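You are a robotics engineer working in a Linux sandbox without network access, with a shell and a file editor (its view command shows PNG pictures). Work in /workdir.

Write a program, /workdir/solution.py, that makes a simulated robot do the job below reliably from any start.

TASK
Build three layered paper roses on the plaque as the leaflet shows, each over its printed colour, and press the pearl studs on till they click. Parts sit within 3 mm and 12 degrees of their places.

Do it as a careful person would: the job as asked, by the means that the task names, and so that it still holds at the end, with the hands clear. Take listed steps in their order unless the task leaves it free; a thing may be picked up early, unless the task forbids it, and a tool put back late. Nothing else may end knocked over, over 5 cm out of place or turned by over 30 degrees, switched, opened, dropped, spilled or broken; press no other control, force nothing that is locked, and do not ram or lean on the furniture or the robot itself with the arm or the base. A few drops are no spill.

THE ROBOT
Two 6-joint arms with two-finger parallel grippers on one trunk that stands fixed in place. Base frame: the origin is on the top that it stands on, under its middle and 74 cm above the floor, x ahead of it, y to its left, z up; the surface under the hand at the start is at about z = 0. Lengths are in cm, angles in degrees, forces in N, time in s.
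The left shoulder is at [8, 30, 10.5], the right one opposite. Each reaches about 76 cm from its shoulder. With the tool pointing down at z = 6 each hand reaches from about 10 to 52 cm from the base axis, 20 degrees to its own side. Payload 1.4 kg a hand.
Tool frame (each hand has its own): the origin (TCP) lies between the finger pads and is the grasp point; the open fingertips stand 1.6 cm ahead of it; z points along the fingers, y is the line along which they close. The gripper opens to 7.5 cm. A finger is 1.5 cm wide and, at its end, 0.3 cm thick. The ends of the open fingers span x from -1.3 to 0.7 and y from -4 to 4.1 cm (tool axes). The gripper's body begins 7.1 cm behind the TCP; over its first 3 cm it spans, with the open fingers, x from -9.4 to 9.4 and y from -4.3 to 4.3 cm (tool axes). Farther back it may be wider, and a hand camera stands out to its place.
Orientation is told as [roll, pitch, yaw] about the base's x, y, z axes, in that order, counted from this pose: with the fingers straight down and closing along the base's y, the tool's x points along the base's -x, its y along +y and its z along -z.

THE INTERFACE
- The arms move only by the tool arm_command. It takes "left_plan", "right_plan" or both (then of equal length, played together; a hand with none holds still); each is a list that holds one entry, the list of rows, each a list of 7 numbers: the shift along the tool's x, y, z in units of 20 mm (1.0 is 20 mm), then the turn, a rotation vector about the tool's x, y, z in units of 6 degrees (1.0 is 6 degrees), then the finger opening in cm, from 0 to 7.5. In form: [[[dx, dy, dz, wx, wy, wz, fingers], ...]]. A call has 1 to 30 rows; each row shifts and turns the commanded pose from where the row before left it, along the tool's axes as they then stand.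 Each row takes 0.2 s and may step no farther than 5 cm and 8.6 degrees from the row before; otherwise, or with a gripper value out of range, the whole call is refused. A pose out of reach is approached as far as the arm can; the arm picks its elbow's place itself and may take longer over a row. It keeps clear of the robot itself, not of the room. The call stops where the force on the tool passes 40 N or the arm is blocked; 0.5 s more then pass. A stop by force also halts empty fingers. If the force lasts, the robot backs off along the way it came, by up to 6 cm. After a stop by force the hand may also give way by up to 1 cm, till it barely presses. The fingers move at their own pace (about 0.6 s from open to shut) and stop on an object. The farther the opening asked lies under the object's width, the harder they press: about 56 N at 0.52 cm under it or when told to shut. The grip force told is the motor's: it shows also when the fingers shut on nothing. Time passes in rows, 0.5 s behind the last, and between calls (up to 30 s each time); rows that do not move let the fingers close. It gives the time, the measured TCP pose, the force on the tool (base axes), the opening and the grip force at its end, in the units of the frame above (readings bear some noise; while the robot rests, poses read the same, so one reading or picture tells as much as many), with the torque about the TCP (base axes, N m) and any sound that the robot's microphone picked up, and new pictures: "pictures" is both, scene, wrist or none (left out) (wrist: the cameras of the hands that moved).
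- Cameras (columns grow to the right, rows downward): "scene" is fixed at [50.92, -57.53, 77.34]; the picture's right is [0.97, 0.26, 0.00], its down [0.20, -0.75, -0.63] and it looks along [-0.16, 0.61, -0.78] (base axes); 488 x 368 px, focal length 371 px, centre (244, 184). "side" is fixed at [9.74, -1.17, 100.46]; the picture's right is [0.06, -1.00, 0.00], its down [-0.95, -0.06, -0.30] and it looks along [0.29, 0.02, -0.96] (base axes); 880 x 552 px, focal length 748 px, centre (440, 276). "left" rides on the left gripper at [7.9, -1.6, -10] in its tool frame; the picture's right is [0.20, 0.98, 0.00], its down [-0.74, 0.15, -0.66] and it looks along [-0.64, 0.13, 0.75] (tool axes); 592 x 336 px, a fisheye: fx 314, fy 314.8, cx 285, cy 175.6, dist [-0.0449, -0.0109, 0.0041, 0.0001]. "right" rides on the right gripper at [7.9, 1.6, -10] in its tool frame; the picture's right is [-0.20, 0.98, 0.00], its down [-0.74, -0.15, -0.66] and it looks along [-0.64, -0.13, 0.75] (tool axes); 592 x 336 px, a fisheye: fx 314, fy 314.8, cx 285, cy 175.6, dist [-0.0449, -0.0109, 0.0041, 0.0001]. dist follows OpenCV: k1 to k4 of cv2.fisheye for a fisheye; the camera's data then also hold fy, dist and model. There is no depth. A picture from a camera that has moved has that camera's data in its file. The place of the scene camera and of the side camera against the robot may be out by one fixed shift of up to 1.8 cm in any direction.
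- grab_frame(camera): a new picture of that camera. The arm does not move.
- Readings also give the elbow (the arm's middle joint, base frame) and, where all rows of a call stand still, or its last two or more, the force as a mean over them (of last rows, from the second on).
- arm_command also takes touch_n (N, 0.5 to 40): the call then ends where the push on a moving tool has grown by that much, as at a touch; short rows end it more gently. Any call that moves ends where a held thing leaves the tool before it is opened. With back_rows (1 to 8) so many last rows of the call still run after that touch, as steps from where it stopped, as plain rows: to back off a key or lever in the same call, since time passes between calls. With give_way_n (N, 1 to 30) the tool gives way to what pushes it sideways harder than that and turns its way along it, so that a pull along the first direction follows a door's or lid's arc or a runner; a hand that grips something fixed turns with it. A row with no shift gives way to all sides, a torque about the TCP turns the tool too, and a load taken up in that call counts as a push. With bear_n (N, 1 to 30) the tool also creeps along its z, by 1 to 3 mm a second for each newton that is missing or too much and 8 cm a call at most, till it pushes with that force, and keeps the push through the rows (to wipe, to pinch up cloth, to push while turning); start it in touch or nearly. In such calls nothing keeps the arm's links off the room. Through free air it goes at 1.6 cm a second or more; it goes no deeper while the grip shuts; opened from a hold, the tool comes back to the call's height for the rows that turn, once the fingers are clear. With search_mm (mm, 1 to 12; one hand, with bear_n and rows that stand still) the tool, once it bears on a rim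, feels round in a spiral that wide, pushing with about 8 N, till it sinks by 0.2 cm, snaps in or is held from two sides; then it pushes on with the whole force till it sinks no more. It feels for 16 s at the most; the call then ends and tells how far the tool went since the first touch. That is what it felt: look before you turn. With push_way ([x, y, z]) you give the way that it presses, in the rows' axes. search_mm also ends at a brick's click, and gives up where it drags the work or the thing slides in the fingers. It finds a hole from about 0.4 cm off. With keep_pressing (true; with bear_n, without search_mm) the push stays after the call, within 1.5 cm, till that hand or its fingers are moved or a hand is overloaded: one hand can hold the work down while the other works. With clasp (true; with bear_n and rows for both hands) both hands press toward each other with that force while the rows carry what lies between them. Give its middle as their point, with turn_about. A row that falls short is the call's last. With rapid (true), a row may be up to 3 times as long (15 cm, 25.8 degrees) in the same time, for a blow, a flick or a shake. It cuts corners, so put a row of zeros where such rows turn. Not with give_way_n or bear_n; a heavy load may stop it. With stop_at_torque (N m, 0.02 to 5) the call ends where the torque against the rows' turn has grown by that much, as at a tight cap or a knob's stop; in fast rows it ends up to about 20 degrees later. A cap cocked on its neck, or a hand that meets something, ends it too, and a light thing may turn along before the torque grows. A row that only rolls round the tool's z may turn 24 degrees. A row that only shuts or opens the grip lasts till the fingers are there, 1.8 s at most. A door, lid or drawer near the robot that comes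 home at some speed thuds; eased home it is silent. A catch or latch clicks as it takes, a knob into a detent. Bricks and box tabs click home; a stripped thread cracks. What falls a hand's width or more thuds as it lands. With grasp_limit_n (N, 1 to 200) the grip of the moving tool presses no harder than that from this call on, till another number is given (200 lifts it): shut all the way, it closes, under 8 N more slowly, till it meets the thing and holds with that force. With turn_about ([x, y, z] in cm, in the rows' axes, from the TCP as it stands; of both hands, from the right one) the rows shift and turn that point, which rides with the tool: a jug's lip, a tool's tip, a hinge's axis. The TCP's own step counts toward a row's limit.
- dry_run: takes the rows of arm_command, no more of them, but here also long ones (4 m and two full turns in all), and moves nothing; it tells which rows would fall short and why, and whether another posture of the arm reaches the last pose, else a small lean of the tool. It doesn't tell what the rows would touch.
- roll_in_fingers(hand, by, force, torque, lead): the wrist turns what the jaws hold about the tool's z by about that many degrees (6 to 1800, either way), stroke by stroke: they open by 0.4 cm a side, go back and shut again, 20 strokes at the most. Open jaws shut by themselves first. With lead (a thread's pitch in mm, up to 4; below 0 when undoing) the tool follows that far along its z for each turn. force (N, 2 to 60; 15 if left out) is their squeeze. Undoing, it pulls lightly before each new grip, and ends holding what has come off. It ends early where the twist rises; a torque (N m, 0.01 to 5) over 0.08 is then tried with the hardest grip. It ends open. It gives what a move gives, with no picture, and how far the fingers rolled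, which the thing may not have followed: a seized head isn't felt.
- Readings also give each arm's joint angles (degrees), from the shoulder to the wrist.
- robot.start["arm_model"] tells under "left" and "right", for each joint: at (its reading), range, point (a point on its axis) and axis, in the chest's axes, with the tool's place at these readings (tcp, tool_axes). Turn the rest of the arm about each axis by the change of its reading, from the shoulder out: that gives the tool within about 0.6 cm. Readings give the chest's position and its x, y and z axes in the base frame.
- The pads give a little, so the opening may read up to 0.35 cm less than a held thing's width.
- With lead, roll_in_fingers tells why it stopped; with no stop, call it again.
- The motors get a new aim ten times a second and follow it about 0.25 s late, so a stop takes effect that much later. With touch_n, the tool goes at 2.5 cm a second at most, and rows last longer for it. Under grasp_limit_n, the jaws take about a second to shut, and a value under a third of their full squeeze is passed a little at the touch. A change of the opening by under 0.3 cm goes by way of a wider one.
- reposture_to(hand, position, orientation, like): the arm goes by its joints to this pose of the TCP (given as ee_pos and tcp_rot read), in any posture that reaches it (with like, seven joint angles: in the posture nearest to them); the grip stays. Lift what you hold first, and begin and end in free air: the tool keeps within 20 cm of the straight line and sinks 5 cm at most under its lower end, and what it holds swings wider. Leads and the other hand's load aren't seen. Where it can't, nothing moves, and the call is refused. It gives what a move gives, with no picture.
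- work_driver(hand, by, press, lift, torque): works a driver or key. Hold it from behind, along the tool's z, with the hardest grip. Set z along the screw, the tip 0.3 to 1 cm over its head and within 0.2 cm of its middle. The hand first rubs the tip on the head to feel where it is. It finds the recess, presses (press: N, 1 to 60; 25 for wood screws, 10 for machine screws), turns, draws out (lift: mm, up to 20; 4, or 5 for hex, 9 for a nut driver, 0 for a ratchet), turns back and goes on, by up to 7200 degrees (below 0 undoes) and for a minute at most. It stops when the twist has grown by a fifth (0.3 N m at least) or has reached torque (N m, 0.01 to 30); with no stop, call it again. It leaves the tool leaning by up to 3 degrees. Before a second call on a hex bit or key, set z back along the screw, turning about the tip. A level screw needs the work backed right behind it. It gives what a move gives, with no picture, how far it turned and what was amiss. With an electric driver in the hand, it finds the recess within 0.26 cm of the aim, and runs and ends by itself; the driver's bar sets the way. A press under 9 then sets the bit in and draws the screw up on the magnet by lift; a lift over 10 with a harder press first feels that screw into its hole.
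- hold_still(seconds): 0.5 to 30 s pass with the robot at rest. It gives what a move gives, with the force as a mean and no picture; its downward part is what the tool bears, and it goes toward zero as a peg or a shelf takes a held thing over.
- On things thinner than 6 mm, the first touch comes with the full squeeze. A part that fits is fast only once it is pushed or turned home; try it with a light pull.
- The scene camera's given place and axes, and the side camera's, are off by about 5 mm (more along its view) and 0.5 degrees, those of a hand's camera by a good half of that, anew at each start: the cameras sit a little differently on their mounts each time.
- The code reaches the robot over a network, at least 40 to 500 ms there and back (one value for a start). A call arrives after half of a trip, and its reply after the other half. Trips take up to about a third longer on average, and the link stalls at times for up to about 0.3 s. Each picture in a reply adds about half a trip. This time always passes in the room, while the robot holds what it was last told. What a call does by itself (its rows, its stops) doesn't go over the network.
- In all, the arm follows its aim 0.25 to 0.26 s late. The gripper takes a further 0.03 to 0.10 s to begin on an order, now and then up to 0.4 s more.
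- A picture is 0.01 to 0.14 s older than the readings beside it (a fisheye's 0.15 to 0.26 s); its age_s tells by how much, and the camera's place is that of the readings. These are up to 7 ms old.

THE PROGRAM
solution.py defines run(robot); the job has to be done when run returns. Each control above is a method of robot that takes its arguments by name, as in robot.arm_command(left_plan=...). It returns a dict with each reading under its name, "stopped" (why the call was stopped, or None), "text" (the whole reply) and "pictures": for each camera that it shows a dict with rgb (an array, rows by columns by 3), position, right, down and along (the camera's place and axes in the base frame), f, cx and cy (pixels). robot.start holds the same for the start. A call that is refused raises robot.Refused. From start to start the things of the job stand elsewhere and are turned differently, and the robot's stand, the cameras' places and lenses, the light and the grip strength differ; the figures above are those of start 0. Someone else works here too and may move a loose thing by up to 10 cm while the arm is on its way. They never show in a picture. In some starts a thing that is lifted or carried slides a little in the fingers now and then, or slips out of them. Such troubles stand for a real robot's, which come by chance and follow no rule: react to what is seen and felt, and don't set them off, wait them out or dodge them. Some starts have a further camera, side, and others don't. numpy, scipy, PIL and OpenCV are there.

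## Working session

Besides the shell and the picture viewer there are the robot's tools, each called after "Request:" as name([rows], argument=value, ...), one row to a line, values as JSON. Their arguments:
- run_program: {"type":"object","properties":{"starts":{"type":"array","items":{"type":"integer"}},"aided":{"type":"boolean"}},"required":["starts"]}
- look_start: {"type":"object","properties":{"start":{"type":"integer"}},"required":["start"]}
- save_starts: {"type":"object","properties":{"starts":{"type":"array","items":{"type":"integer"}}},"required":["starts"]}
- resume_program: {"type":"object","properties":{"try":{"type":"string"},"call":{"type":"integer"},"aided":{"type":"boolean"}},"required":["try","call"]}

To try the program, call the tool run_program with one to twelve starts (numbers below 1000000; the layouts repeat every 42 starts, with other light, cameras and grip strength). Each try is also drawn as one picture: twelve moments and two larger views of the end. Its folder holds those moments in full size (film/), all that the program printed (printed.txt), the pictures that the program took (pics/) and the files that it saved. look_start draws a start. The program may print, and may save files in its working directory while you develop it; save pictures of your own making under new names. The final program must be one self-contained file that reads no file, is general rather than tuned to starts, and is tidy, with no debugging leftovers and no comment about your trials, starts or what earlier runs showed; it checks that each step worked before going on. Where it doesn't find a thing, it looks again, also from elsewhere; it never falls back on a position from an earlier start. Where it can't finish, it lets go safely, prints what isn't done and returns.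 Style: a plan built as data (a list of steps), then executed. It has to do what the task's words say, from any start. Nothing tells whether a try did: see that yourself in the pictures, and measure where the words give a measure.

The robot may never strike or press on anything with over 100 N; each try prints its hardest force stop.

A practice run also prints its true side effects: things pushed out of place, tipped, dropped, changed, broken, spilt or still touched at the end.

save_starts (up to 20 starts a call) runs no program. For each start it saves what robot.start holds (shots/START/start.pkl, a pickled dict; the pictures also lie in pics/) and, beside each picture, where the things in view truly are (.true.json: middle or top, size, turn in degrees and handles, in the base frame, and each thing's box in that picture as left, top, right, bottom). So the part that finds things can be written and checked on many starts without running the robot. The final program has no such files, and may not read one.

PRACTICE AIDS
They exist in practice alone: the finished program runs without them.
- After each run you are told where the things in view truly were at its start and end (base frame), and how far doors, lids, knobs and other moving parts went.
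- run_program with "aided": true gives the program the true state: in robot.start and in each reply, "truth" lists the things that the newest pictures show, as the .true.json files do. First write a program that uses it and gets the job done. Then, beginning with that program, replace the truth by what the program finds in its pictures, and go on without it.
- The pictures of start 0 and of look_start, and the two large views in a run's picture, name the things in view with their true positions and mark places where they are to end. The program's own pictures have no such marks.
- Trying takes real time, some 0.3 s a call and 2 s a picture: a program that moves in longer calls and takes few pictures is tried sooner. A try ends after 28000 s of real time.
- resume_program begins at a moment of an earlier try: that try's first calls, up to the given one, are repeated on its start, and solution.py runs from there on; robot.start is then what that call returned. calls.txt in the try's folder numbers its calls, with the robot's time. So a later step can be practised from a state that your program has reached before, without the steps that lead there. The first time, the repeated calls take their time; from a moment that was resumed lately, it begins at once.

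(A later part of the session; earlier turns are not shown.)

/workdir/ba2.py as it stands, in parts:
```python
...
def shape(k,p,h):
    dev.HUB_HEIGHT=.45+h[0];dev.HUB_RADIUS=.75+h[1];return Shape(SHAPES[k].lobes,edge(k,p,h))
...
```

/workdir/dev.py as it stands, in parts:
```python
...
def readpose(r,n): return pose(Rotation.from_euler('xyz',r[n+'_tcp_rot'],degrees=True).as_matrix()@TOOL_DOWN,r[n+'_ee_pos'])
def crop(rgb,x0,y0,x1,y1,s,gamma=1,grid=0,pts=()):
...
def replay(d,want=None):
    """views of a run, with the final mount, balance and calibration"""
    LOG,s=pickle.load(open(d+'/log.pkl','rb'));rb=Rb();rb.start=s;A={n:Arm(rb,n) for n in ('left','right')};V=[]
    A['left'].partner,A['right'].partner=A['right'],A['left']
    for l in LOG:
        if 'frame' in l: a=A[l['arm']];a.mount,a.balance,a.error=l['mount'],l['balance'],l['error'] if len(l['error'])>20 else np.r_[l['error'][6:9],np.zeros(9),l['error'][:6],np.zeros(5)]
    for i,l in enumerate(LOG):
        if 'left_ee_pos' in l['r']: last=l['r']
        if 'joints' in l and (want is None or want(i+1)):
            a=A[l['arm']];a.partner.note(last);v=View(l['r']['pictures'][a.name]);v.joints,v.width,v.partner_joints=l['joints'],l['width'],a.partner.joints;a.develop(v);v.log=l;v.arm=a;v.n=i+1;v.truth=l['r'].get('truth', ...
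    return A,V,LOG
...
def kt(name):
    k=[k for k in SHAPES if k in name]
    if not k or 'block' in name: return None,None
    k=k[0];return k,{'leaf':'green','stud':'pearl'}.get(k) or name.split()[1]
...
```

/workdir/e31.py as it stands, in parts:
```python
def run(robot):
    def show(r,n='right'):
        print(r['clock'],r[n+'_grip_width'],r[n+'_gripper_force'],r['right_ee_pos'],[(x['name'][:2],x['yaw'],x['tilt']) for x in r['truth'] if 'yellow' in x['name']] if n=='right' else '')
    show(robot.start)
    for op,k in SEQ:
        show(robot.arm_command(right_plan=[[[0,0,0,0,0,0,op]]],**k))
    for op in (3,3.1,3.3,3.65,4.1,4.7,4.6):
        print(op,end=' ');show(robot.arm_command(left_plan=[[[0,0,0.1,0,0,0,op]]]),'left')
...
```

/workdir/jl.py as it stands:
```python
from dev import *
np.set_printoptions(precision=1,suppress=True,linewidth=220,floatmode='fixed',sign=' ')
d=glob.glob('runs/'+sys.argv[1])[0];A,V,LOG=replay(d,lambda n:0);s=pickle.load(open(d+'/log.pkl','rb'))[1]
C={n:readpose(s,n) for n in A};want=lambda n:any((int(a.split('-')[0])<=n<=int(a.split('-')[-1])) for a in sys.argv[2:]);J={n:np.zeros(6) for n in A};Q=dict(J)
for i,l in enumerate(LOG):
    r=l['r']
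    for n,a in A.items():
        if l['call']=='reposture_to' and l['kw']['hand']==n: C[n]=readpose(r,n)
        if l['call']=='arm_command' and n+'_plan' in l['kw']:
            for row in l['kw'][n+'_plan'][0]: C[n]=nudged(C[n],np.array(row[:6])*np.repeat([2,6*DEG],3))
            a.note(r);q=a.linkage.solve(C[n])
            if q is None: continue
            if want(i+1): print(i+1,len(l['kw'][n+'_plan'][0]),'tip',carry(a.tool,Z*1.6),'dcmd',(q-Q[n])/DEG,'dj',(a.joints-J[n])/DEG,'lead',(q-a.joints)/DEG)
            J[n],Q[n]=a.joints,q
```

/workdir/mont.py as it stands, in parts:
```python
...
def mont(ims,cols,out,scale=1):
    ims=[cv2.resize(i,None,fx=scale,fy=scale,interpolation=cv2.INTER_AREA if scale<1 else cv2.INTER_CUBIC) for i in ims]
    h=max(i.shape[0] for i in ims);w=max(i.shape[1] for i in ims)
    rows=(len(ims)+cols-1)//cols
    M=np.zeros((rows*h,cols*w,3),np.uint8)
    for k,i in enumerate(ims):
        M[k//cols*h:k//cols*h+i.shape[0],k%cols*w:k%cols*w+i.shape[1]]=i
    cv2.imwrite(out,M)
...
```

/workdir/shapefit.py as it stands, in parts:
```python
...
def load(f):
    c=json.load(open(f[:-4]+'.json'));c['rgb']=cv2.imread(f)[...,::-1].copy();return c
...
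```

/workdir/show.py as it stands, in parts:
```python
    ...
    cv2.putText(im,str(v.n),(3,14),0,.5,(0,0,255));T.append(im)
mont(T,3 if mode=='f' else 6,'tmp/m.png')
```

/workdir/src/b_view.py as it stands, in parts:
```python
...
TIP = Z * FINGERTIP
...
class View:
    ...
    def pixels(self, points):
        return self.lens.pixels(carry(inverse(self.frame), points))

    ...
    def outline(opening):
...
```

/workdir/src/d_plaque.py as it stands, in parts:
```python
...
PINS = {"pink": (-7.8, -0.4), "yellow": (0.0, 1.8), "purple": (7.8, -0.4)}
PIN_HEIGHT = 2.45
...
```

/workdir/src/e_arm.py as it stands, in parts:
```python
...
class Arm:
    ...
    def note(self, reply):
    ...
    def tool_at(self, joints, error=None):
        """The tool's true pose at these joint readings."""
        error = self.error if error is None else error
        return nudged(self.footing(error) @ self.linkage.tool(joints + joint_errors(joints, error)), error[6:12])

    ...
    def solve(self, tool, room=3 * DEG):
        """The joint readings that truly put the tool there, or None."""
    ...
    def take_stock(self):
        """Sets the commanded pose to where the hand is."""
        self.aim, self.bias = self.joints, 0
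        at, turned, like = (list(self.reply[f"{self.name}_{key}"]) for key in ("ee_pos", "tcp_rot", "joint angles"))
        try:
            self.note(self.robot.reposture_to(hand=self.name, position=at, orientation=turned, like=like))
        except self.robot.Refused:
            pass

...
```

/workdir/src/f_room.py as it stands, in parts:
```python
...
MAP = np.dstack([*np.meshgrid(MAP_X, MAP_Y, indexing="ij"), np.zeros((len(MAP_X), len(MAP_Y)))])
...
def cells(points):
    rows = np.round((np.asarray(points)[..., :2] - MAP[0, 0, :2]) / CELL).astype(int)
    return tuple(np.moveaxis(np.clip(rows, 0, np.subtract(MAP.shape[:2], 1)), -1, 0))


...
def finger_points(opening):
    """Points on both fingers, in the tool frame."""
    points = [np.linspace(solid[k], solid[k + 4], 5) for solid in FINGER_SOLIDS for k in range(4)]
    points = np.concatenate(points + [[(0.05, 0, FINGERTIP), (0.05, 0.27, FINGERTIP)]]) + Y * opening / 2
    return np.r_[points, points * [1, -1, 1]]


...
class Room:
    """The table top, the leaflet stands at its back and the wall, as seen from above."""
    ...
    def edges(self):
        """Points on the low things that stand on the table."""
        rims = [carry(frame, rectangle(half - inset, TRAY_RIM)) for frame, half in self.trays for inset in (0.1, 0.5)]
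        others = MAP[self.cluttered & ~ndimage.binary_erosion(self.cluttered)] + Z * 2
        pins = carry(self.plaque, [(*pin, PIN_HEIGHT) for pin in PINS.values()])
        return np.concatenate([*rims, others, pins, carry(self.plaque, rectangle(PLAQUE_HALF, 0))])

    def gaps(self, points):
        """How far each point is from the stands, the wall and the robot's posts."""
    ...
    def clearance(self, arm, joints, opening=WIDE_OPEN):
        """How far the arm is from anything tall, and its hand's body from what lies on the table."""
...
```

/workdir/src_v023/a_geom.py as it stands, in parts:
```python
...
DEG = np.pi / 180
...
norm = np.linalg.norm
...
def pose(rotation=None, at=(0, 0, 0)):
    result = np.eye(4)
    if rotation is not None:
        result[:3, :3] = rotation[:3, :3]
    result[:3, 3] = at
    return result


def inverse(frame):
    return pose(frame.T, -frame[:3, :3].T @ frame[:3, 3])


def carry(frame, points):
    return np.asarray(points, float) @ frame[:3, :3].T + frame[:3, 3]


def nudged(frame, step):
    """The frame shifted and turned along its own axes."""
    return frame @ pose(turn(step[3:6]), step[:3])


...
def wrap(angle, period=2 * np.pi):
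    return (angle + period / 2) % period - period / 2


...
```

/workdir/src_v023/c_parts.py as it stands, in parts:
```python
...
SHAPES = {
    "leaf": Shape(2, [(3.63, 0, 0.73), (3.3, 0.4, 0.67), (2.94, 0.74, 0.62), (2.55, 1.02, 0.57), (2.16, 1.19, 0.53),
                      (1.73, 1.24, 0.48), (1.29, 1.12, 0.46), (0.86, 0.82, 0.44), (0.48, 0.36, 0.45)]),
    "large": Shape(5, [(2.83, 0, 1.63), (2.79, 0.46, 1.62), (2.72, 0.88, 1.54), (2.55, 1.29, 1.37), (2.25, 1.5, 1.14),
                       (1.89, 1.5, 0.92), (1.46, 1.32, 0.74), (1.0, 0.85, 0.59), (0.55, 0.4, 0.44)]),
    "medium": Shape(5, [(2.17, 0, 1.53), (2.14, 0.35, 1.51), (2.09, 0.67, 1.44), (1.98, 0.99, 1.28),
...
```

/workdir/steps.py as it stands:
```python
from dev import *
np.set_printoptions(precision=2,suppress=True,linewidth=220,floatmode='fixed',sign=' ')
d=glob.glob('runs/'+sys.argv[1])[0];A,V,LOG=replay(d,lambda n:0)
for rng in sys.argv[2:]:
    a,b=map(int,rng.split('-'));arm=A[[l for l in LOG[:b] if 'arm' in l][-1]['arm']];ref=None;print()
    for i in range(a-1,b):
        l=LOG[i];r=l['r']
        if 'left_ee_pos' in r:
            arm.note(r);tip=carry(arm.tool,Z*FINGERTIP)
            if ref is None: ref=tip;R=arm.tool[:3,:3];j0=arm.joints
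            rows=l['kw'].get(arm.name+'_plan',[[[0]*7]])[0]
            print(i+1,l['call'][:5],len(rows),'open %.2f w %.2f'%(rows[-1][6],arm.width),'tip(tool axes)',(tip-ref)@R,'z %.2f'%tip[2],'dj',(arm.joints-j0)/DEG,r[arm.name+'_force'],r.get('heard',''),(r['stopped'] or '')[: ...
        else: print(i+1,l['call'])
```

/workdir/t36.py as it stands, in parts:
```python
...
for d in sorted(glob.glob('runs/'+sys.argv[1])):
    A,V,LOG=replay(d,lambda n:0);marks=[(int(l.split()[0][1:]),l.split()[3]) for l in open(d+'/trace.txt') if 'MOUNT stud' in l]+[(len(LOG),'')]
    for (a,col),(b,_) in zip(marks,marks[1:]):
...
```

Request:
resume_program(try="026_start10", call=797, aided=true)

```text
start 10: the program ran to its end; ended at 1017 s after 11 calls; force stops 0; side effects: none; picture: runs/028_start10/film.png
truly, at the start (base frame, cm): rose plaque middle [23.3, -4.4, 2.0], turned 145.0 degrees; paper leaf pair middle [3.1, 12.1, 0.4], turned 130.0 degrees; large pink petal layer middle [32.8, 24.6, 1.2], turned -90.0 degrees; medium pink petal layer middle [49.2, -40.0, 0.9], turned -141.0 degrees; small pink petal layer middle [36.7, -35.4, 1.0], turned 2.0 degrees; paper leaf pair middle [56.3, 28.4, 0.4], turned 37.0 degrees; large yellow petal layer middle [41.2, 23.6, 1.2], turned -103.0 degrees; medium yellow petal layer middle [13.5, -38.3, 0.8], turned -2.0 degrees; small yellow petal layer middle [25.9, -23.5, 1.0], turned -28.0 degrees; paper leaf pair middle [42.2, 16.3, 0.8], turned 0.0 degrees; large purple petal layer middle [25.4, 14.5, 1.2], turned -130.0 degrees; medium purple petal layer middle [29.8, -43.1, 0.8], turned 90.0 degrees; small purple petal layer middle [14.6, -21.7, 0.6], turned 120.0 degrees; pearl stud middle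 [5.8, -15.5, 0.7], turned 116.0 degrees; pearl stud middle [29.4, -35.2, 1.1], turned 132.0 degrees; pearl stud middle [49.2, -31.3, 0.7], turned 157.0 degrees
truly, at the end (base frame, cm): rose plaque middle [23.3, -4.4, 2.0], turned 145.0 degrees; paper leaf pair middle [17.1, 0.5, 2.0], turned 91.0 degrees; large pink petal layer middle [29.8, -8.6, 2.9], turned 114.0 degrees; medium pink petal layer middle [29.8, -8.6, 3.3], turned -66.0 degrees; small pink petal layer middle [29.9, -8.6, 3.6], turned 56.0 degrees; paper leaf pair middle [29.9, -8.6, 2.0], turned -156.0 degrees; large yellow petal layer middle [22.2, -5.8, 2.9], turned 177.0 degrees; medium yellow petal layer middle [22.2, -5.9, 3.3], turned 66.0 degrees; small yellow petal layer middle [22.3, -5.9, 3.6], turned -37.0 degrees; paper leaf pair middle [22.2, -5.8, 2.0], turned -24.0 degrees; large purple petal layer middle [17.1, 0.5, 2.9], turned -107.0 degrees; medium purple petal layer middle [17.1, 0.4, 3.3], turned -143.0 degrees; small purple petal layer middle [17.1, 0.4, 3.6], turned -107.0 degrees; pearl stud middle [22.2, -5.9, 4.4], turned 140.0 degrees; pearl stud middle [29.9, -8.6, 4.2], turned 179.0 degrees; pearl stud middle [49.2, -31.3, 0.7], turned 157.0 degrees
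1003.9 1.24 26.7 [21.35, -5.12, 5.7] [('la', -180.0, 0), ('me', 70.0, 0), ('sm', -37.0, 0)]
1005.3 1.3 5.3 [21.34, -5.1, 5.7] [('la', -180.0, 0), ('me', 70.0, 0), ('sm', -37.0, 0)]
1006.2 1.3 5.5 [21.34, -5.1, 5.7] [('la', -180.0, 0), ('me', 70.0, 0), ('sm', -37.0, 0)]
1007.2 1.78 0.1 [21.27, -5.23, 5.77] [('la', 177.0, 0), ('me', 66.0, 0), ('sm', -37.0, 0)]
1008.1 1.78 0.1 [21.27, -5.23, 5.77] [('la', 177.0, 0), ('me', 66.0, 0), ('sm', -37.0, 0)]
3 1009.5 4.7 0.0 [21.27, -5.23, 5.77] 
3.1 1010.3 3.37 0.1 [21.27, -5.23, 5.76] 
3.3 1011.7 3.29 0.0 [21.27, -5.23, 5.76] 
3.65 1013.0 3.69 0.0 [21.27, -5.23, 5.76] 
4.1 1013.9 4.09 0.2 [21.27, -5.23, 5.76] 
4.7 1015.3 4.7 0.1 [21.27, -5.23, 5.76] 
4.6 1016.6 4.64 0.0 [21.27, -5.23, 5.75]
```

```bash
cd /workdir && cat > t38.py <<'E'
from dev import *
# at each release on a pin: clearance of lowest finger point over the layer below, depth, yaw changes
R={}
for d in sorted(sum([glob.glob('runs/'+a) for a in sys.argv[1:]],[])):
    A,V,LOG=replay(d,lambda n:0);marks=[(int(l.split()[0][1:]),*l.split()[2:4]) for l in open(d+'/trace.txt') if 'MOUNT ' in l]+[(len(LOG),'','')]
    for (a,kind,col),(b,_,_) in zip(marks,marks[1:]):
        held=None;P=None;pop=None
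        for i in range(a,b):
            l=LOG[i];r=l['r']
            if 'held' in l: held=l['held'][2];arm=A[l['arm']]
            if 'plaque' in l: P=l['frame']@l['plaque']
            if held is None or 'left_ee_pos' not in r or P is None or l['call']!='arm_command' or arm.name+'_plan' not in l['kw']: continue
            op=l['kw'][arm.name+'_plan'][0][-1][6]
            if pop==0 and op>0 and arm.width>.5:
                T=inverse(P@pose(at=[*PINS[col],0]))@arm.tool;H=T@held;K=list(SHAPES);k=K.index(kind)
                if norm(H[:2,3])<1:
                    low=carry(T,finger_points(op))[:,2].min()-((k-1)*.45+SHAPES[K[k-1]].height if k else 0)
                    def yaws(r):
                        return {kt(x['name'])[0]:x['yaw'] for x in r.get('truth',[]) if kt(x['name'])[0] not in (None,'stud') and norm(np.array(x['centre'][:2])-carry(P,[*PINS[col],0])[:2])<2}
                    y0=yaws(prev);y1=yaws(LOG[min(i+3,len(LOG)-1)]['r']);ch=max([abs(wrap(y1[q]-y0[q],360)) for q in y0 if q in y1],default=-1)
                    R.setdefault(kind,[]).append((round(low,2),round(PIN_HEIGHT-H[2,3],2),int(ch),d[14:]+':%d'%(i+1)))
            arm.note(r);pop=op;prev=r
for k,v in R.items(): print(k,' '.join('%.2f/%.2f%s'%(a,b,'' if c<3 else '=%d(%s)'%(c,n)) for a,b,c,n in sorted(v)))
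E
python t38.py '026*' '023*'
```

```text
leaf 1.30/1.13 1.34/1.02 1.40/0.76 1.43/1.09 1.49/1.00 1.54/0.84=5(13:179) 1.55/0.78 1.55/0.96 1.56/0.88 1.58/0.87 1.58/0.91 1.60/0.80 1.62/0.91 1.63/0.83 1.65/0.90 1.66/0.75 1.69/0.61 1.70/0.81 1.71/0.88 1.74/0.74 1.75/0.60 1.75/0.77 1.75/0.82 1.78/0.48 1.78/0.75 1.78/0.81 1.79/0.57 1.80/0.80 1.80/0.80 1.83/0.71 1.85/0.53 1.88/0.62 1.88/0.64 1.90/0.44=8(1:93) 1.91/0.56 1.93/0.57 1.94/0.60 1.98/0.54=36(3:218) 2.02/0.49 2.02/0.50 2.09/0.61
large 1.35/0.83 1.43/0.73 1.45/0.92 1.53/0.63 1.57/0.67 1.59/0.92 1.60/0.40 1.60/0.90 1.61/0.77 1.62/0.66 1.64/0.73 1.64/0.74 1.65/0.74 1.67/0.70 1.67/0.71 1.68/0.66 1.68/0.75 1.68/0.78 1.69/0.68 1.70/0.73 1.75/0.62 1.75/0.65 1.82/0.72 1.83/0.64 1.86/0.62 1.86/0.78 1.91/0.63 1.93/0.59 1.94/0.65 1.95/0.57 1.97/0.60 1.97/0.60 1.99/0.67 2.00/0.39 2.00/0.50 2.05/0.53 2.08/0.52 2.09/0.50 2.12/0.52 2.14/0.58
medium -0.10/0.99=10(5:512) -0.05/0.75 0.10/0.49 0.13/0.58 0.25/0.68 0.25/0.73 0.27/0.64 0.28/0.62 0.30/0.73 0.30/0.76 0.31/0.68 0.32/0.86 0.34/0.62 0.35/0.63 0.35/0.67 0.37/0.65 0.37/0.71 0.38/0.72 0.39/0.47 0.40/0.63 0.40/0.65 0.41/0.58 0.42/0.53 0.42/0.56 0.43/0.47 0.44/0.68 0.46/0.68 0.50/0.58 0.51/0.50 0.52/0.53 0.53/0.57 0.57/0.63 0.59/0.56 0.60/0.55 0.62/0.44 0.64/0.50 0.70/0.53
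small -0.05/0.53=3(10:648) -0.05/0.61 0.01/0.63 0.05/0.67 0.07/0.54 0.10/0.47 0.13/0.30 0.13/0.55 0.16/0.43 0.16/0.49 0.19/0.40 0.19/0.40 0.19/0.58 0.20/0.38 0.20/0.39 0.23/0.36 0.24/0.41 0.26/0.31 0.27/0.30 0.27/0.44 0.28/0.33 0.28/0.37 0.31/0.22 0.33/0.40 0.36/0.21 0.37/0.40 0.39/0.35 0.43/0.25 0.47/0.31 1.87/-1.06
stud -0.34/0.40=8(5:739) -0.23/0.50 -0.22/0.45=23(10:798) -0.21/0.50 -0.19/0.45 -0.17/0.57=3(8:877) -0.15/0.41=3(19:803) -0.10/0.50=19(10:740) -0.08/0.50=5(12:832) -0.07/0.40 -0.07/0.52=3(19:851) -0.02/0.32 -0.02/0.54 0.00/0.49 0.01/0.41=3(2:844) 0.03/0.36 0.04/0.41 0.06/0.38 0.08/0.41 0.08/0.42 0.09/0.34 0.09/0.44 0.10/0.37 0.10/0.51=6(20:948) 0.10/0.51=11(19:748) 0.22/0.36 0.26/0.33 0.32/0.30 0.33/0.29
```

```bash
cd /workdir && for r in 026_start5 026_start20 026_start8; do grep -B3 "get down\|passed its limit at 40 N (the readings are from after the stop); the commanded pose is now the measured one$" runs/$r/trace.txt | grep -v dry_run | cut -c1-130; done; python jl.py 026_start10 750-758 | cut -c1-190
```

```text
#72   choose left cost 15.3 tilt 0 spin 4 direct 1 1.5 [ 32.65  28.45   0.37] lean 0
#76     down [ 0.17 -0.00 -0.23] 111
#80     down [ 0.17 -0.03 -0.60] 110
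#81   !! pick_up the fingers don't get down to it
--
#182   choose left cost 16.0 tilt 0 spin 3 direct 0 1.5 [ 32.57  28.54   0.37] lean 0
#186     down [ 0.17 -0.01 -0.25] 111
#188       arm_command ['stopped in row 4 (left hand): the force on the tool passed its limit at 40 N (the readings are from after
#189   !! move the left arm stopped in row 4 (left hand): the force on the tool passed its limit at 40 N (the readings are from af
#588   choose right cost 2.3 tilt 10 spin -101 direct 1 3.1 [ 54.51 -42.16  -0.02] lean 1
#592     down [-0.28 -0.11 -0.85] 44
#596     down [-0.14 -0.26 -0.53] 44
#597   !! pick_up the fingers don't get down to it
--
#606   choose right cost 4.5 tilt -20 spin -1 direct 0 3.1 [ 54.61 -42.07  -0.02] lean 1
#610     down [ 0.17  0.12 -0.47] 58
#614     down [ 0.03  0.42  0.16] 58
#615   !! pick_up the fingers don't get down to it
--
#624   choose right cost 4.9 tilt -20 spin 54 direct 0 3.1 [ 54.89 -42.18   0.07] lean 2
#628     down [ 0.38 -0.14 -0.98] 47
#632     down [ 0.11 -0.36 -1.05] 46
#633   !! pick_up the fingers don't get down to it
--
#960   choose right cost 15.8 tilt 0 spin 10 direct 0 1.4 [ 36.93 -25.24  -0.00] lean 0
#965   choose right cost 16.3 tilt 10 spin 26 direct 0 1.4 [ 36.97 -25.32  -0.01] lean 0
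#966       arm_command ['stopped in row 4 (right hand): the force on the tool passed its limit at 40 N (the readings are from afte
#967   !! move the right arm stopped in row 4 (right hand): the force on the tool passed its limit at 40 N (the readings are from 
--
#975   choose right cost 15.9 tilt 0 spin -25 direct 0 1.4 [ 37.02 -25.46  -0.01] lean 0
#981     down [ 0.09  0.00 -0.29] 97
#985     down [ 0.07  0.00 -0.60] 97
#986   !! pick_up the fingers don't get down to it
#368   choose right cost 9.7 tilt -36 spin 49 direct 0 4.3 [ 62.21 -21.46   0.05] lean 2
#371     down [-0.04 -0.04  0.12] 48
#373     down [-0.04  0.01 -0.11] 47
#374   !! pick_up the fingers don't get down to it
750 5 tip [ 49.0 -31.3   2.0] dcmd [ 0.7  3.4  7.8 -7.4  1.2  1.0] dj [ 0.4  4.0  5.2 -4.6  0.2  0.1] lead [ 0.4  0.9  1.4 -1.8  0.4  0.2]
752 4 tip [ 49.0 -31.2   1.1] dcmd [-0.0  1.6 -0.0 -0.6  1.0  0.0] dj [-0.0  1.1  0.4 -0.6  0.5  0.0] lead [ 0.4  1.3  1.0 -1.8  0.8  0.2]
753 3 tip [ 48.9 -31.2   1.1] dcmd [-0.0 -0.0  0.0 -0.4  0.1  0.0] dj [ 0.0 -0.0  0.1 -0.1 -0.0 -0.0] lead [ 0.4  1.4  0.9 -2.1  0.9  0.2]
754 3 tip [ 49.0 -31.2   1.0] dcmd [-0.0  0.4 -0.0 -0.6  0.1  0.0] dj [ 0.0  0.1 -0.1  0.0 -0.0 -0.0] lead [ 0.4  1.7  0.9 -2.7  0.9  0.2]
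755 3 tip [ 49.0 -31.2   1.0] dcmd [-0.0  0.4 -0.0 -0.5  0.0  0.0] dj [ 0.0  0.0 -0.0 -0.0 -0.0 -0.0] lead [ 0.4  2.0  1.0 -3.2  1.0  0.2]
756 3 tip [ 49.0 -31.1   1.0] dcmd [-0.0  0.4 -0.0 -0.5  0.0  0.0] dj [ 0.0  0.0  0.0 -0.0 -0.0 -0.0] lead [ 0.4  2.4  0.9 -3.7  1.0  0.2]
757 3 tip [ 49.0 -31.1   1.0] dcmd [-0.0  0.3 -0.0 -0.5  0.0  0.0] dj [ 0.0  0.0  0.0 -0.0 -0.0 -0.0] lead [ 0.4  2.7  0.9 -4.2  1.0  0.2]
758 3 tip [ 48.9 -31.2   1.2] dcmd [-0.3 -2.5 -0.5  3.7 -0.9 -0.2] dj [-0.0 -0.3  0.0  0.2 -0.1  0.0] lead [ 0.1  0.4  0.3 -0.7  0.3 -0.0]
```

```bash
cd /workdir && cat > show2.py <<'E'
from dev import *
# show2.py RUN:n,n RUN:n ... : frames (first at or after n) with the room's edges drawn
T=[]
for arg in sys.argv[1:]:
    r,ns=arg.split(':');ns=list(map(int,ns.split(',')));A,V,LOG=replay('runs/'+r,lambda n:any(m<=n<m+8 for m in ns))
    room=Room.__new__(Room);room.__dict__=[l['room'] for l in LOG if 'room' in l][0]
    for m in ns:
        v=[v for v in V if v.n>=m][0];E=room.edges();E=E[carry(inverse(v.frame),E)[:,2]>3]
        pts=[(v.pixels(E[::2]),(0,0,255))]
        for k,t,G in v.log.get('fits',[]):
            px=v.lens.pixels(carry(G,SHAPES[k].corners));pts.append(((SHAPES[k].outline(px)[0]@px)[::2],(255,0,0)))
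        im=crop(v.rgb.clip(0,255),0,0,592,336,1,.8,0,pts);cv2.putText(im,r[4:]+' %d'%v.n,(3,14),0,.5,(0,0,255));T.append(im)
mont(T,3,'tmp/m.png')
E
rm -f tmp/m.png; python show2.py 026_start5:73 026_start20:589,625,961 026_start10:751 026_start8:369
```

```text
(no output)
```

View /workdir/tmp/m.png

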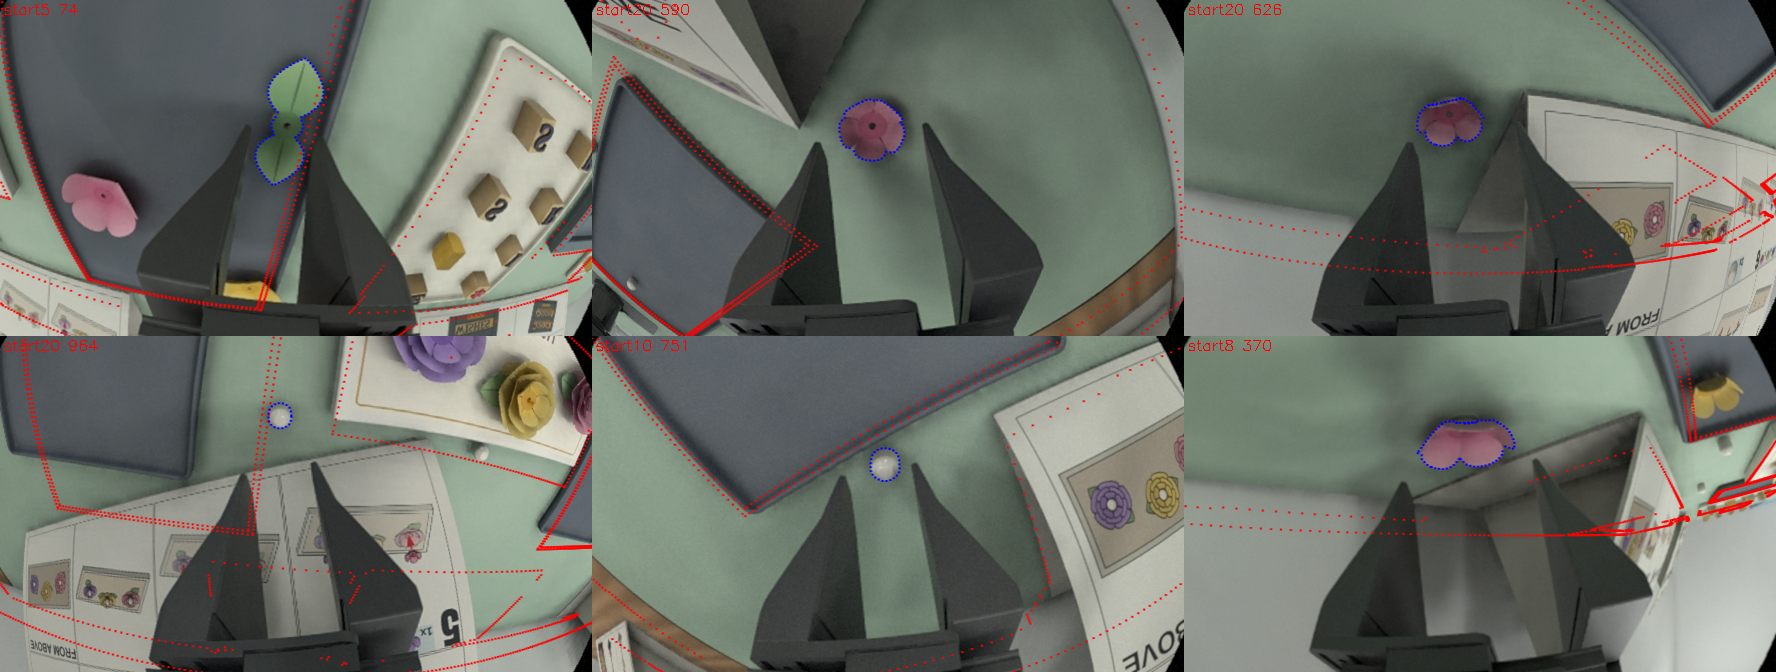

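```bash
cd /workdir && head -1 runs/026_start20/trace.txt | cut -c1-80; awk -F'[# ]' '$2>=572 && $2<=760' runs/026_start20/trace.txt | grep -v "held\|tip\|dry_run" | cut -c1-130; rm -f tmp/m.png; python show2.py 026_start20:586,605,640,660,690,740
```

```text
#64 plaque [30.75 -9.59] -90 foot 49.5 trays 2 st-pe(50,44)0.03 la-ye(42,22)0.14
#581     rim 0.97 0
#581   =>  None (array([-0.00, -0.02, -0.00]), 0, 0)
#581 MOUNT small pink
#582   choose right cost 2.3 tilt 10 spin -101 direct 1 3.1 [ 54.46 -41.90   0.02] lean 1
#588   choose right cost 2.3 tilt 10 spin -101 direct 1 3.1 [ 54.51 -42.16  -0.02] lean 1
#592     down [-0.28 -0.11 -0.85] 44
#596     down [-0.14 -0.26 -0.53] 44
#597   !! pick_up the fingers don't get down to it
#601   choose right cost 4.5 tilt -20 spin -1 direct 0 3.1 [ 54.51 -42.16  -0.02] lean 1
#606   choose right cost 4.5 tilt -20 spin -1 direct 0 3.1 [ 54.61 -42.07  -0.02] lean 1
#610     down [ 0.17  0.12 -0.47] 58
#614     down [ 0.03  0.42  0.16] 58
#615   !! pick_up the fingers don't get down to it
#619   choose right cost 4.9 tilt -20 spin 53 direct 0 3.1 [ 54.61 -42.07  -0.02] lean 1
#624   choose right cost 4.9 tilt -20 spin 54 direct 0 3.1 [ 54.89 -42.18   0.07] lean 2
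#628     down [ 0.38 -0.14 -0.98] 47
#632     down [ 0.11 -0.36 -1.05] 46
#633   !! pick_up the fingers don't get down to it
#636   choose right cost 1.8 tilt 10 spin -100 direct 1 3.1 [ 54.89 -42.18   0.07] lean 2
#642   choose right cost 1.9 tilt 10 spin -101 direct 1 3.1 [ 54.42 -42.35  -0.01] lean 1
#645     down [-0.15 -0.13 -0.02] 40
#647     down [ 0.05  0.04  0.11] 40
#657   !! move it slipped out of the fingers
#657   search small pink [28.39 -1.69  0.00]
#662   choose right cost 0.1 tilt 0 spin -18 direct 1 3.1 [32.67 -2.34  1.60] lean 0
#667   choose right cost 0.1 tilt 0 spin -32 direct 1 3.1 [32.52 -2.23  1.60] lean 1
#670     down [-0.01  0.06 -0.05] 70
#671     down [-0.01 -0.02  0.16] 70
#683   over [54 32 76 76 -3 25]
#714     rim 0.97 0
#714   =>  None (array([ 0.02, -0.00, -0.00]), 0, 0)
#714 MOUNT small yellow
#718   choose left cost 1.8 tilt -10 spin -42 direct 1 3.1 [45.43  1.20 -0.03] lean 1
#723   choose left cost 11.8 tilt -10 spin -36 direct 1 3.1 [37.65 -6.70  0.02] lean 1
#726       arm_command ['the left forearm leant on something, up to 8 N']
#728   choose left cost 2.9 tilt -10 spin 52 direct 1 3.1 [37.46 -6.77  0.00] lean 1
#733   choose left cost 1.8 tilt -10 spin 52 direct 1 3.1 [37.74 -6.29  0.01] lean 1
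#737     down [-0.18  0.12 -0.35] 53
#739       arm_command ['the left forearm leant on something, up to 4 N']
#740       arm_command ['the left forearm leant on something, up to 7 N']
#741     down [-0.05  0.01  0.29] 53
#750   !! track_plaque the plaque isn't where it was
#754   refound [ 29.10 -10.00] -85
```

View /workdir/tmp/m.png

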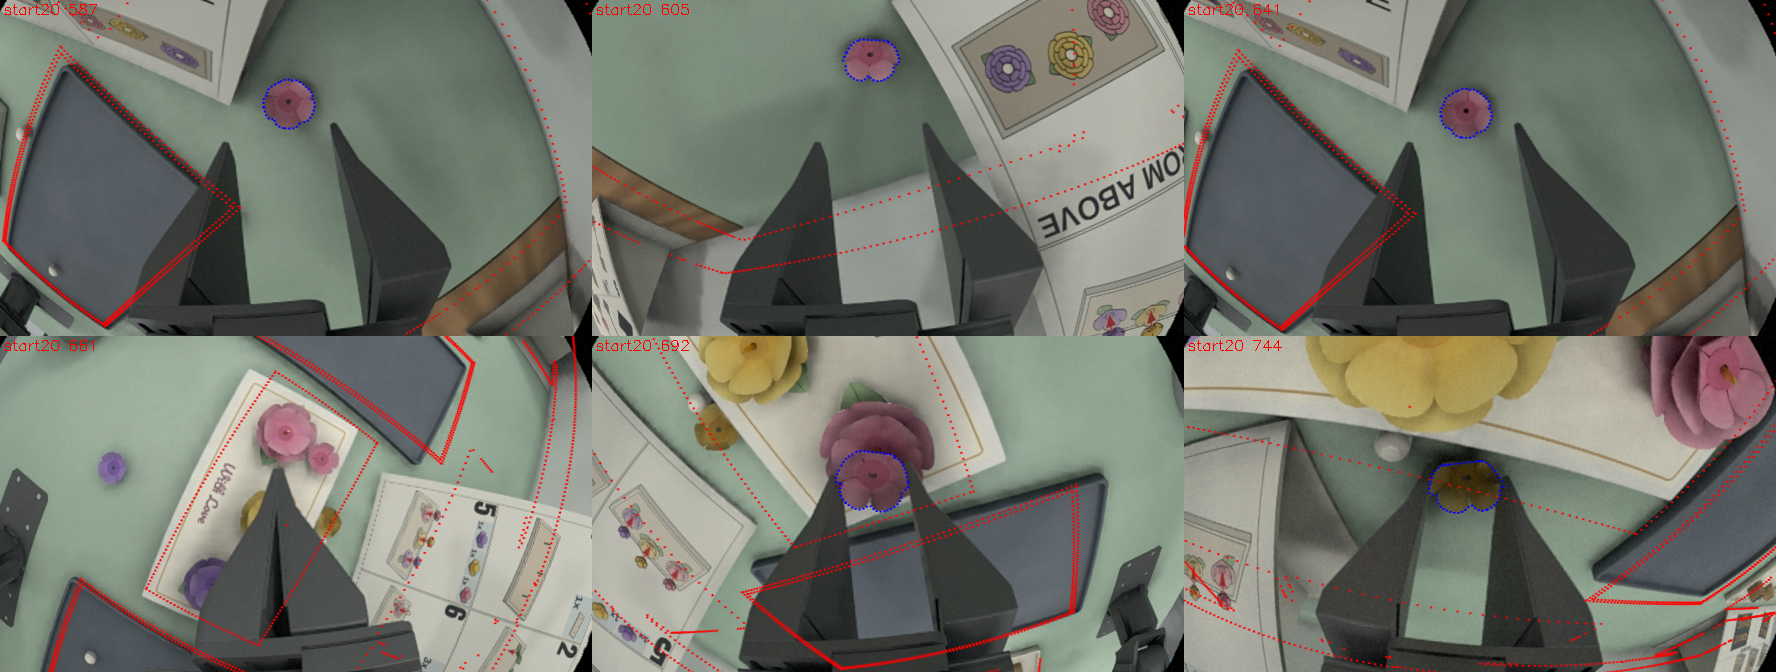

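View /workdir/runs/026_start20/film.png

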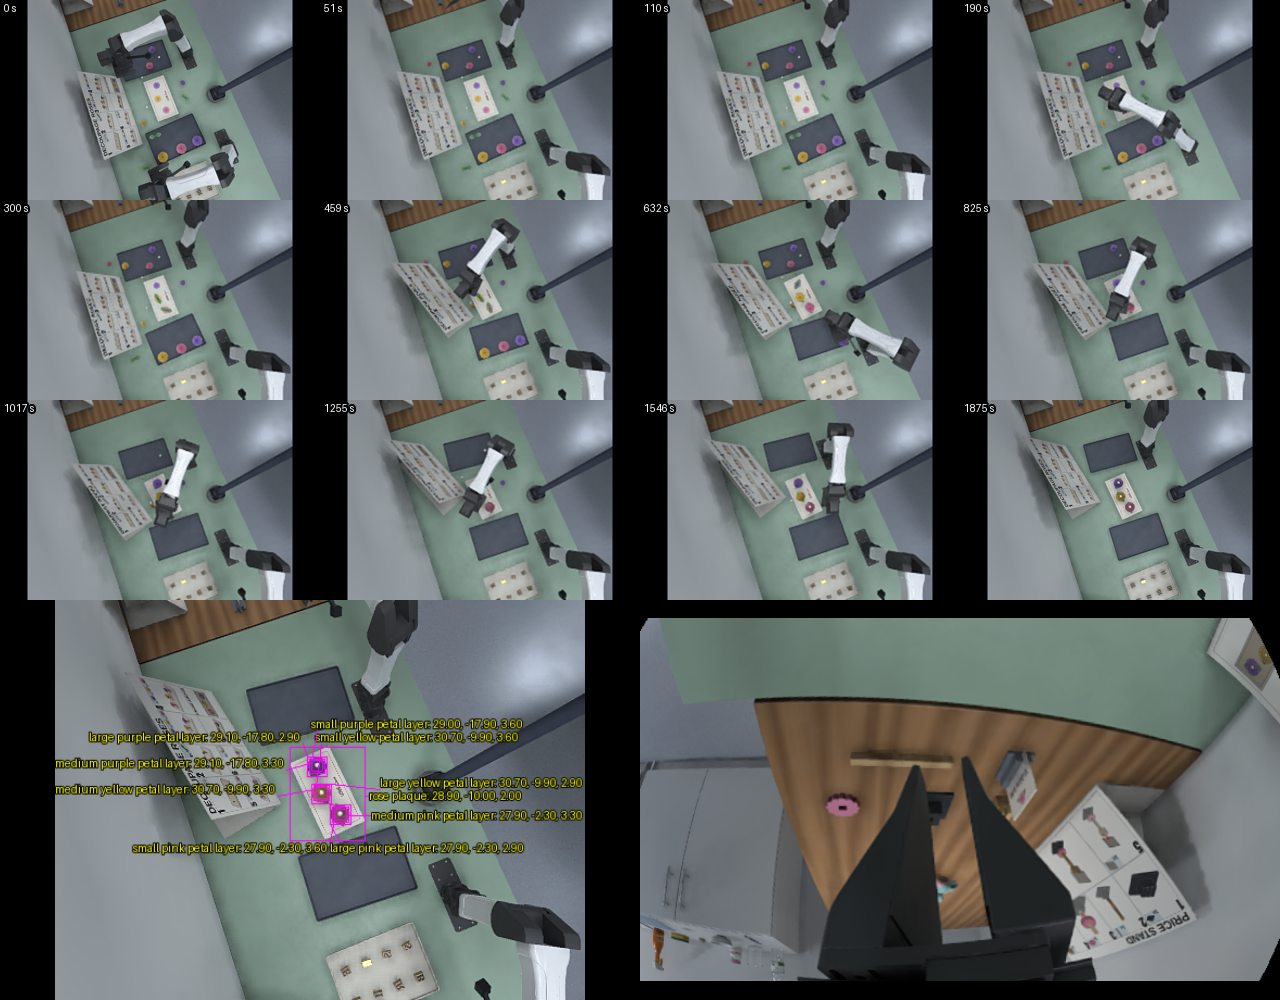

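```bash
cd /workdir && python steps.py 026_start20 648-660 | cut -c1-30,80-220; python - <<'E'
from dev import *
L,s=pickle.load(open('runs/026_start20/log.pkl','rb'));last={}
for i,l in enumerate(L):
    for x in l['r'].get('truth',[]):
        if x['name'] in('rose plaque','small yellow petal layer'):
            c=np.array(x['centre'])
            if norm(c-last.get(x['name'],(c*0,0))[0])>.5 and i<760: print(i+1,x['name'],c,'prev seen',last.get(x['name'],(0,0))[1])
            last[x['name']]=c,i+1
print({x['name'] for l in L for x in l['r'].get('truth',[])})
E
```

```text
648 arm_c 3 open 4.60 w 4.55 t0  0.00  0.00  0.00  0.00  0.00] [-5.5, 1.9, -1.9]  
649 arm_c 8 open 0.00 w 3.07 t3  0.01 -0.07  0.05  0.00 -0.03] [-4.9, 1.5, -0.1]  
650 grab_frame
651 arm_c 7 open 0.00 w 3.07 t2 -9.34  3.13 -1.41  0.47  0.23] [9.9, -3.1, 2.3]  
652 grab_frame
653 repos 1 open 0.00 w 3.07 t9 -9.09  2.71 -1.15  0.49  0.21] [3.0, -1.3, 1.0]  
654 dry_run
655 arm_c 30 open 0.00 w 3.04  69.33 -31.02  30.96  -3.53 -13.52 127.74] [6.6, 6.3, 1.4]  
656 arm_c 11 open 0.00 w 2.05  79.44 -32.56  33.64  -3.53 -16.06 146.65] [1.0, -1.2, -0.2]  stopped in row 6 (right hand): the held thing left the tool;
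657 repos 1 open 0.00 w 0.00 t79.51 -32.56  33.66  -3.54 -16.11 145.89] [0.7, 2.8, 0.3]  
658 repos 1 open 0.00 w 0.00 t79.52 -32.59  33.70  -3.56 -16.11 145.98] [0.3, 0.7, 0.9]  
659 dry_run
660 arm_c 22 open 0.00 w 0.00 [ 39.35 -53.90  57.44  -6.34  28.21  42.57] [5.8, 2.0, 2.6]  
1 rose plaque [30.8 -9.5  2. ] prev seen 0
1 small yellow petal layer [45.3  1.1  0.6] prev seen 0
195 rose plaque [29.3 -9.9  2. ] prev seen 194
195 small yellow petal layer [36.3 -6.4  1.5] prev seen 194
210 small yellow petal layer [37.  -6.8  0.9] prev seen 209
721 small yellow petal layer [37.7 -6.4  0.6] prev seen 720
745 small yellow petal layer [37.7 -6.5  6.8] prev seen 744
749 small yellow petal layer [ 30.6 -12.2   7.4] prev seen 748
753 small yellow petal layer [29.6 -4.  19. ] prev seen 752
757 small yellow petal layer [ 30.1 -12.2   7.4] prev seen 756
759 small yellow petal layer [30.4 -9.8  5.5] prev seen 758
{'small pink petal layer', 'small yellow petal layer', 'type chase', 'rose plaque', 'letter b block', 'large purple petal layer', 'medium purple petal layer', 'large yellow petal layer', 'medium yellow petal layer', 'small purple petal layer', 'large pink petal layer', 'pearl stud', 'letter i block', 'medium pink petal layer', 'letter e block', 'grey petal tray', 'paper leaf pair', 'square post'}
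```

```bash
cd /workdir && awk -F'[# ]' '$2>=166 && $2<=225' runs/026_start20/trace.txt | grep -v "tip\|dry_run" | cut -c1-130; cat > t39.py <<'E'
from dev import *
T=[]
for d in sorted(sum([glob.glob('runs/'+a) for a in sys.argv[1:]],[])):
    LOG,s=pickle.load(open(d+'/log.pkl','rb'));room=Room.__new__(Room);room.__dict__=[l['room'] for l in LOG if 'room' in l][0]
    im=np.dstack([room.top*120]*3).astype(np.uint8);P=MAP.reshape(-1,3);g=room.gaps(P).reshape(MAP.shape[:2]);im[g<0,2]=255;im[cells(room.edges())]=(0,255,0)
    im=np.ascontiguousarray(im[::-1,::-1]);cv2.putText(im,d[9:]+' %.1f %.0f'%(room.foot,room.wall),(3,170),0,.4,(255,255,255));T.append(im)
mont(T,4,'tmp/m.png')
E
rm -f tmp/m.png; python t39.py '026*'
```

```text
#166     rim 0.94 0
#166   =>  None (array([ 0.00,  0.00, -0.00]), 0, 1)
#166 MOUNT leaf purple
#170   choose left cost 3.5 tilt -10 spin -4 direct 0 1.5 [ 52.36  24.52   0.01] lean 0
#175   choose left cost 12.9 tilt -36 spin -20 direct 0 4.5 [ 56.98  17.80   0.01] lean 1
#180   choose left cost 13.1 tilt -36 spin -20 direct 0 4.5 [56.60 17.57 -0.07] lean 0
#183     down [ 0.24 -0.04  0.19] 89
#187     down [ 0.21 -0.03 -0.14] 89
#190     held [ 0.55  0.00  2.00] lean 0 z -0.17 0.06 1.39
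#192     held [ 0.55  0.00  2.00] lean 1 z 6.60 0.06 1.39
#195       arm_command ['stopped in row 12 (left hand): the held thing left the tool; the commanded pose is now the measured one']
#196   !! move it slipped out of the fingers
#196   search leaf green [32.11 -2.59  0.00]
#204   choose right cost 6.4 tilt 0 spin -16 direct 0 4.5 [31.82 -1.29  1.60] lean 0
#209   choose right cost 6.4 tilt 0 spin -14 direct 0 4.5 [31.78 -1.30  1.55] lean 1
#213     down [ 0.22  0.23 -0.20] 67
#216     down [-0.07 -0.07 -0.05] 67
#221     held [ 0.23 -0.00  1.74] lean 1 z 1.45 0.1 2.41
#223     held [ 0.23 -0.00  1.74] lean 2 z 6.56 0.12 2.41
```

View /workdir/tmp/m.png

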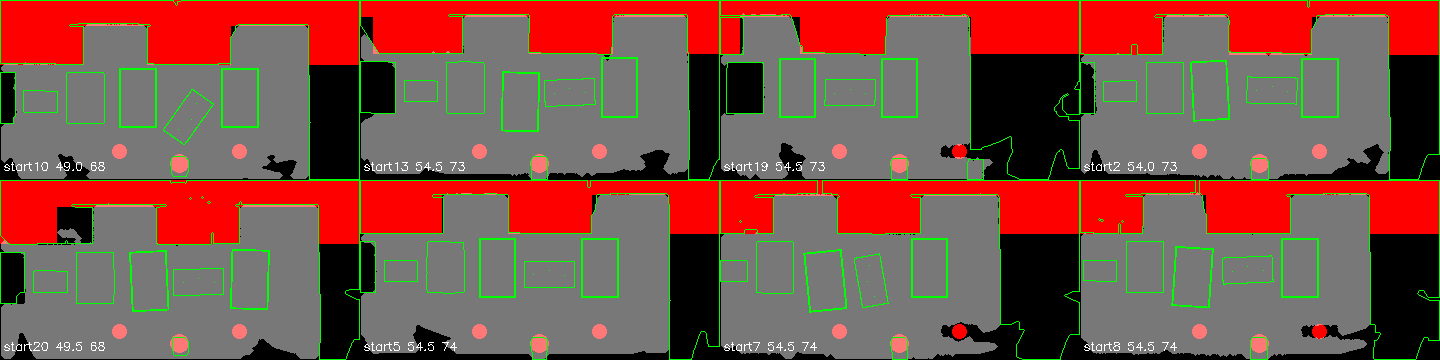

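```bash
cd /workdir && cat > t40.py <<'E'
from dev import *
np.set_printoptions(precision=1,suppress=True,linewidth=220,floatmode='fixed',sign=' ')
# least modelled clearance along every commanded path
for d in sorted(sum([glob.glob('runs/'+a) for a in sys.argv[1:2]],[])):
  A,V,LOG=replay(d,lambda n:0);s=pickle.load(open(d+'/log.pkl','rb'))[1];room=Room.__new__(Room);room.__dict__=[l['room'] for l in LOG if 'room' in l][0]
  C={n:readpose(s,n) for n in A};out=[]
  for i,l in enumerate(LOG):
    r=l['r']
    for n,a in A.items():
        if l['call']=='reposture_to' and l['kw']['hand']==n: C[n]=readpose(r,n)
        if l['call']=='arm_command' and n+'_plan' in l['kw']:
            cl=[]
            for row in l['kw'][n+'_plan'][0]:
                C[n]=nudged(C[n],np.array(row[:6])*np.repeat([2,6*DEG],3));q=a.linkage.solve(C[n])
                if q is not None and any(row[:6]):
                    cl.append(room.clearance(a,q,row[6]))
                    if str(i+1) in sys.argv[2:]: print(i+1,q/DEG,carry(a.tool_at(q),TIP),'%.1f'%cl[-1])
            if cl and min(cl)<.8: out.append('%d:%.1f'%(i+1,min(cl)))
            if 'leant' in r['text'] or 'struck' in r['text']: out.append('%d:LEANT'%(i+1))
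  print(d,*out)
E
python t40.py 026_start20 191 195; python t40.py '026*'
```

```text
191 [-11.7  32.1  87.4  20.5 -13.4 -20.4] [ 57.3  17.2   2.6] 0.7
191 [-11.7  31.1  85.7  23.3 -13.4 -20.4] [ 57.2  17.2   3.9] 0.7
191 [-11.6  30.9  84.9  24.3 -13.5 -20.6] [ 57.3  17.3   4.4] 1.2
191 [-11.6  29.9  81.1  29.1 -13.5 -20.6] [ 57.2  17.3   6.7] 1.5
191 [-11.6  28.9  77.4  33.9 -13.5 -20.6] [ 57.0  17.3   9.0] 2.8
195 [-14.7  27.9  81.6  31.2 -11.9 -18.4] [ 55.6  15.2   7.6] 1.9
195 [-18.0  25.6  84.3  30.1 -10.5 -16.5] [ 54.1  13.0   8.1] 1.8
195 [-22.4  23.2  87.1  29.5  -9.2 -14.5] [ 51.9  10.1   8.3] 2.8
195 [-26.8  20.9  89.9  29.0  -7.9 -12.5] [ 49.4   7.4   8.4] 5.1
195 [-31.2  18.6  92.7  28.4  -6.6 -10.5] [ 46.8   5.0   8.5] 7.5
195 [-35.5  16.3  95.6  27.8  -5.3  -8.5] [ 44.1   2.9   8.6] 9.9
195 [-39.9  14.0  98.4  27.2  -4.0  -6.6] [ 41.3   1.1   8.6] 10.8
195 [-44.3  11.7 101.2  26.7  -2.7  -4.6] [38.4 -0.5  8.6] 10.8
195 [-48.7   9.4 104.0  26.1  -1.4  -2.6] [35.4 -1.8  8.5] 10.7
195 [-53.1   7.0 106.9  25.5  -0.1  -0.6] [32.5 -2.8  8.4] 10.6
195 [-57.5   4.7 109.7  24.9   1.2   1.4] [29.5 -3.6  8.3] 10.4
195 [-61.9   2.4 112.5  24.4   2.5   3.4] [26.6 -4.1  8.1] 10.2
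195 [-66.3   0.1 115.3  23.8   3.8   5.3] [23.7 -4.3  7.9] 10.0
195 [-70.7  -2.2 118.2  23.2   5.1   7.3] [20.9 -4.4  7.7] 8.4
195 [-75.1  -4.5 121.0  22.7   6.4   9.3] [18.2 -4.2  7.4] 6.7
runs/026_start20 17:-1.1 34:-3.0 36:-1.2 181:0.7 183:0.7 184:0.7 185:0.7 186:0.7 187:0.6 188:0.7 191:0.7 726:LEANT 739:LEANT 740:LEANT
runs/026_start10 17:-2.8 19:-0.6 34:-1.8 36:0.3 752:0.3 753:0.2 754:0.2 755:0.2 756:0.2 757:0.2 826:0.2 827:0.6 828:0.2 829:0.7
runs/026_start13 17:-2.4 19:-0.7 34:-2.6 36:-0.8
runs/026_start19 17:-2.5 19:-0.7 34:-1.1 242:0.7 244:0.7 245:0.4 249:0.7
runs/026_start2 17:-1.2 34:-2.0 36:-0.1
runs/026_start20 17:-1.1 34:-3.0 36:-1.2 181:0.7 183:0.7 184:0.7 185:0.7 186:0.7 187:0.6 188:0.7 191:0.7 726:LEANT 739:LEANT 740:LEANT
runs/026_start5 17:-3.0 19:-0.7 34:-1.2
runs/026_start7 17:-1.8 19:0.4 34:-1.9 36:-0.1
runs/026_start8 17:-3.1 19:-1.3 34:-2.4 36:-0.2 385:0.7 387:0.7 388:0.7 389:0.7 390:0.7 391:0.7 392:0.7
```

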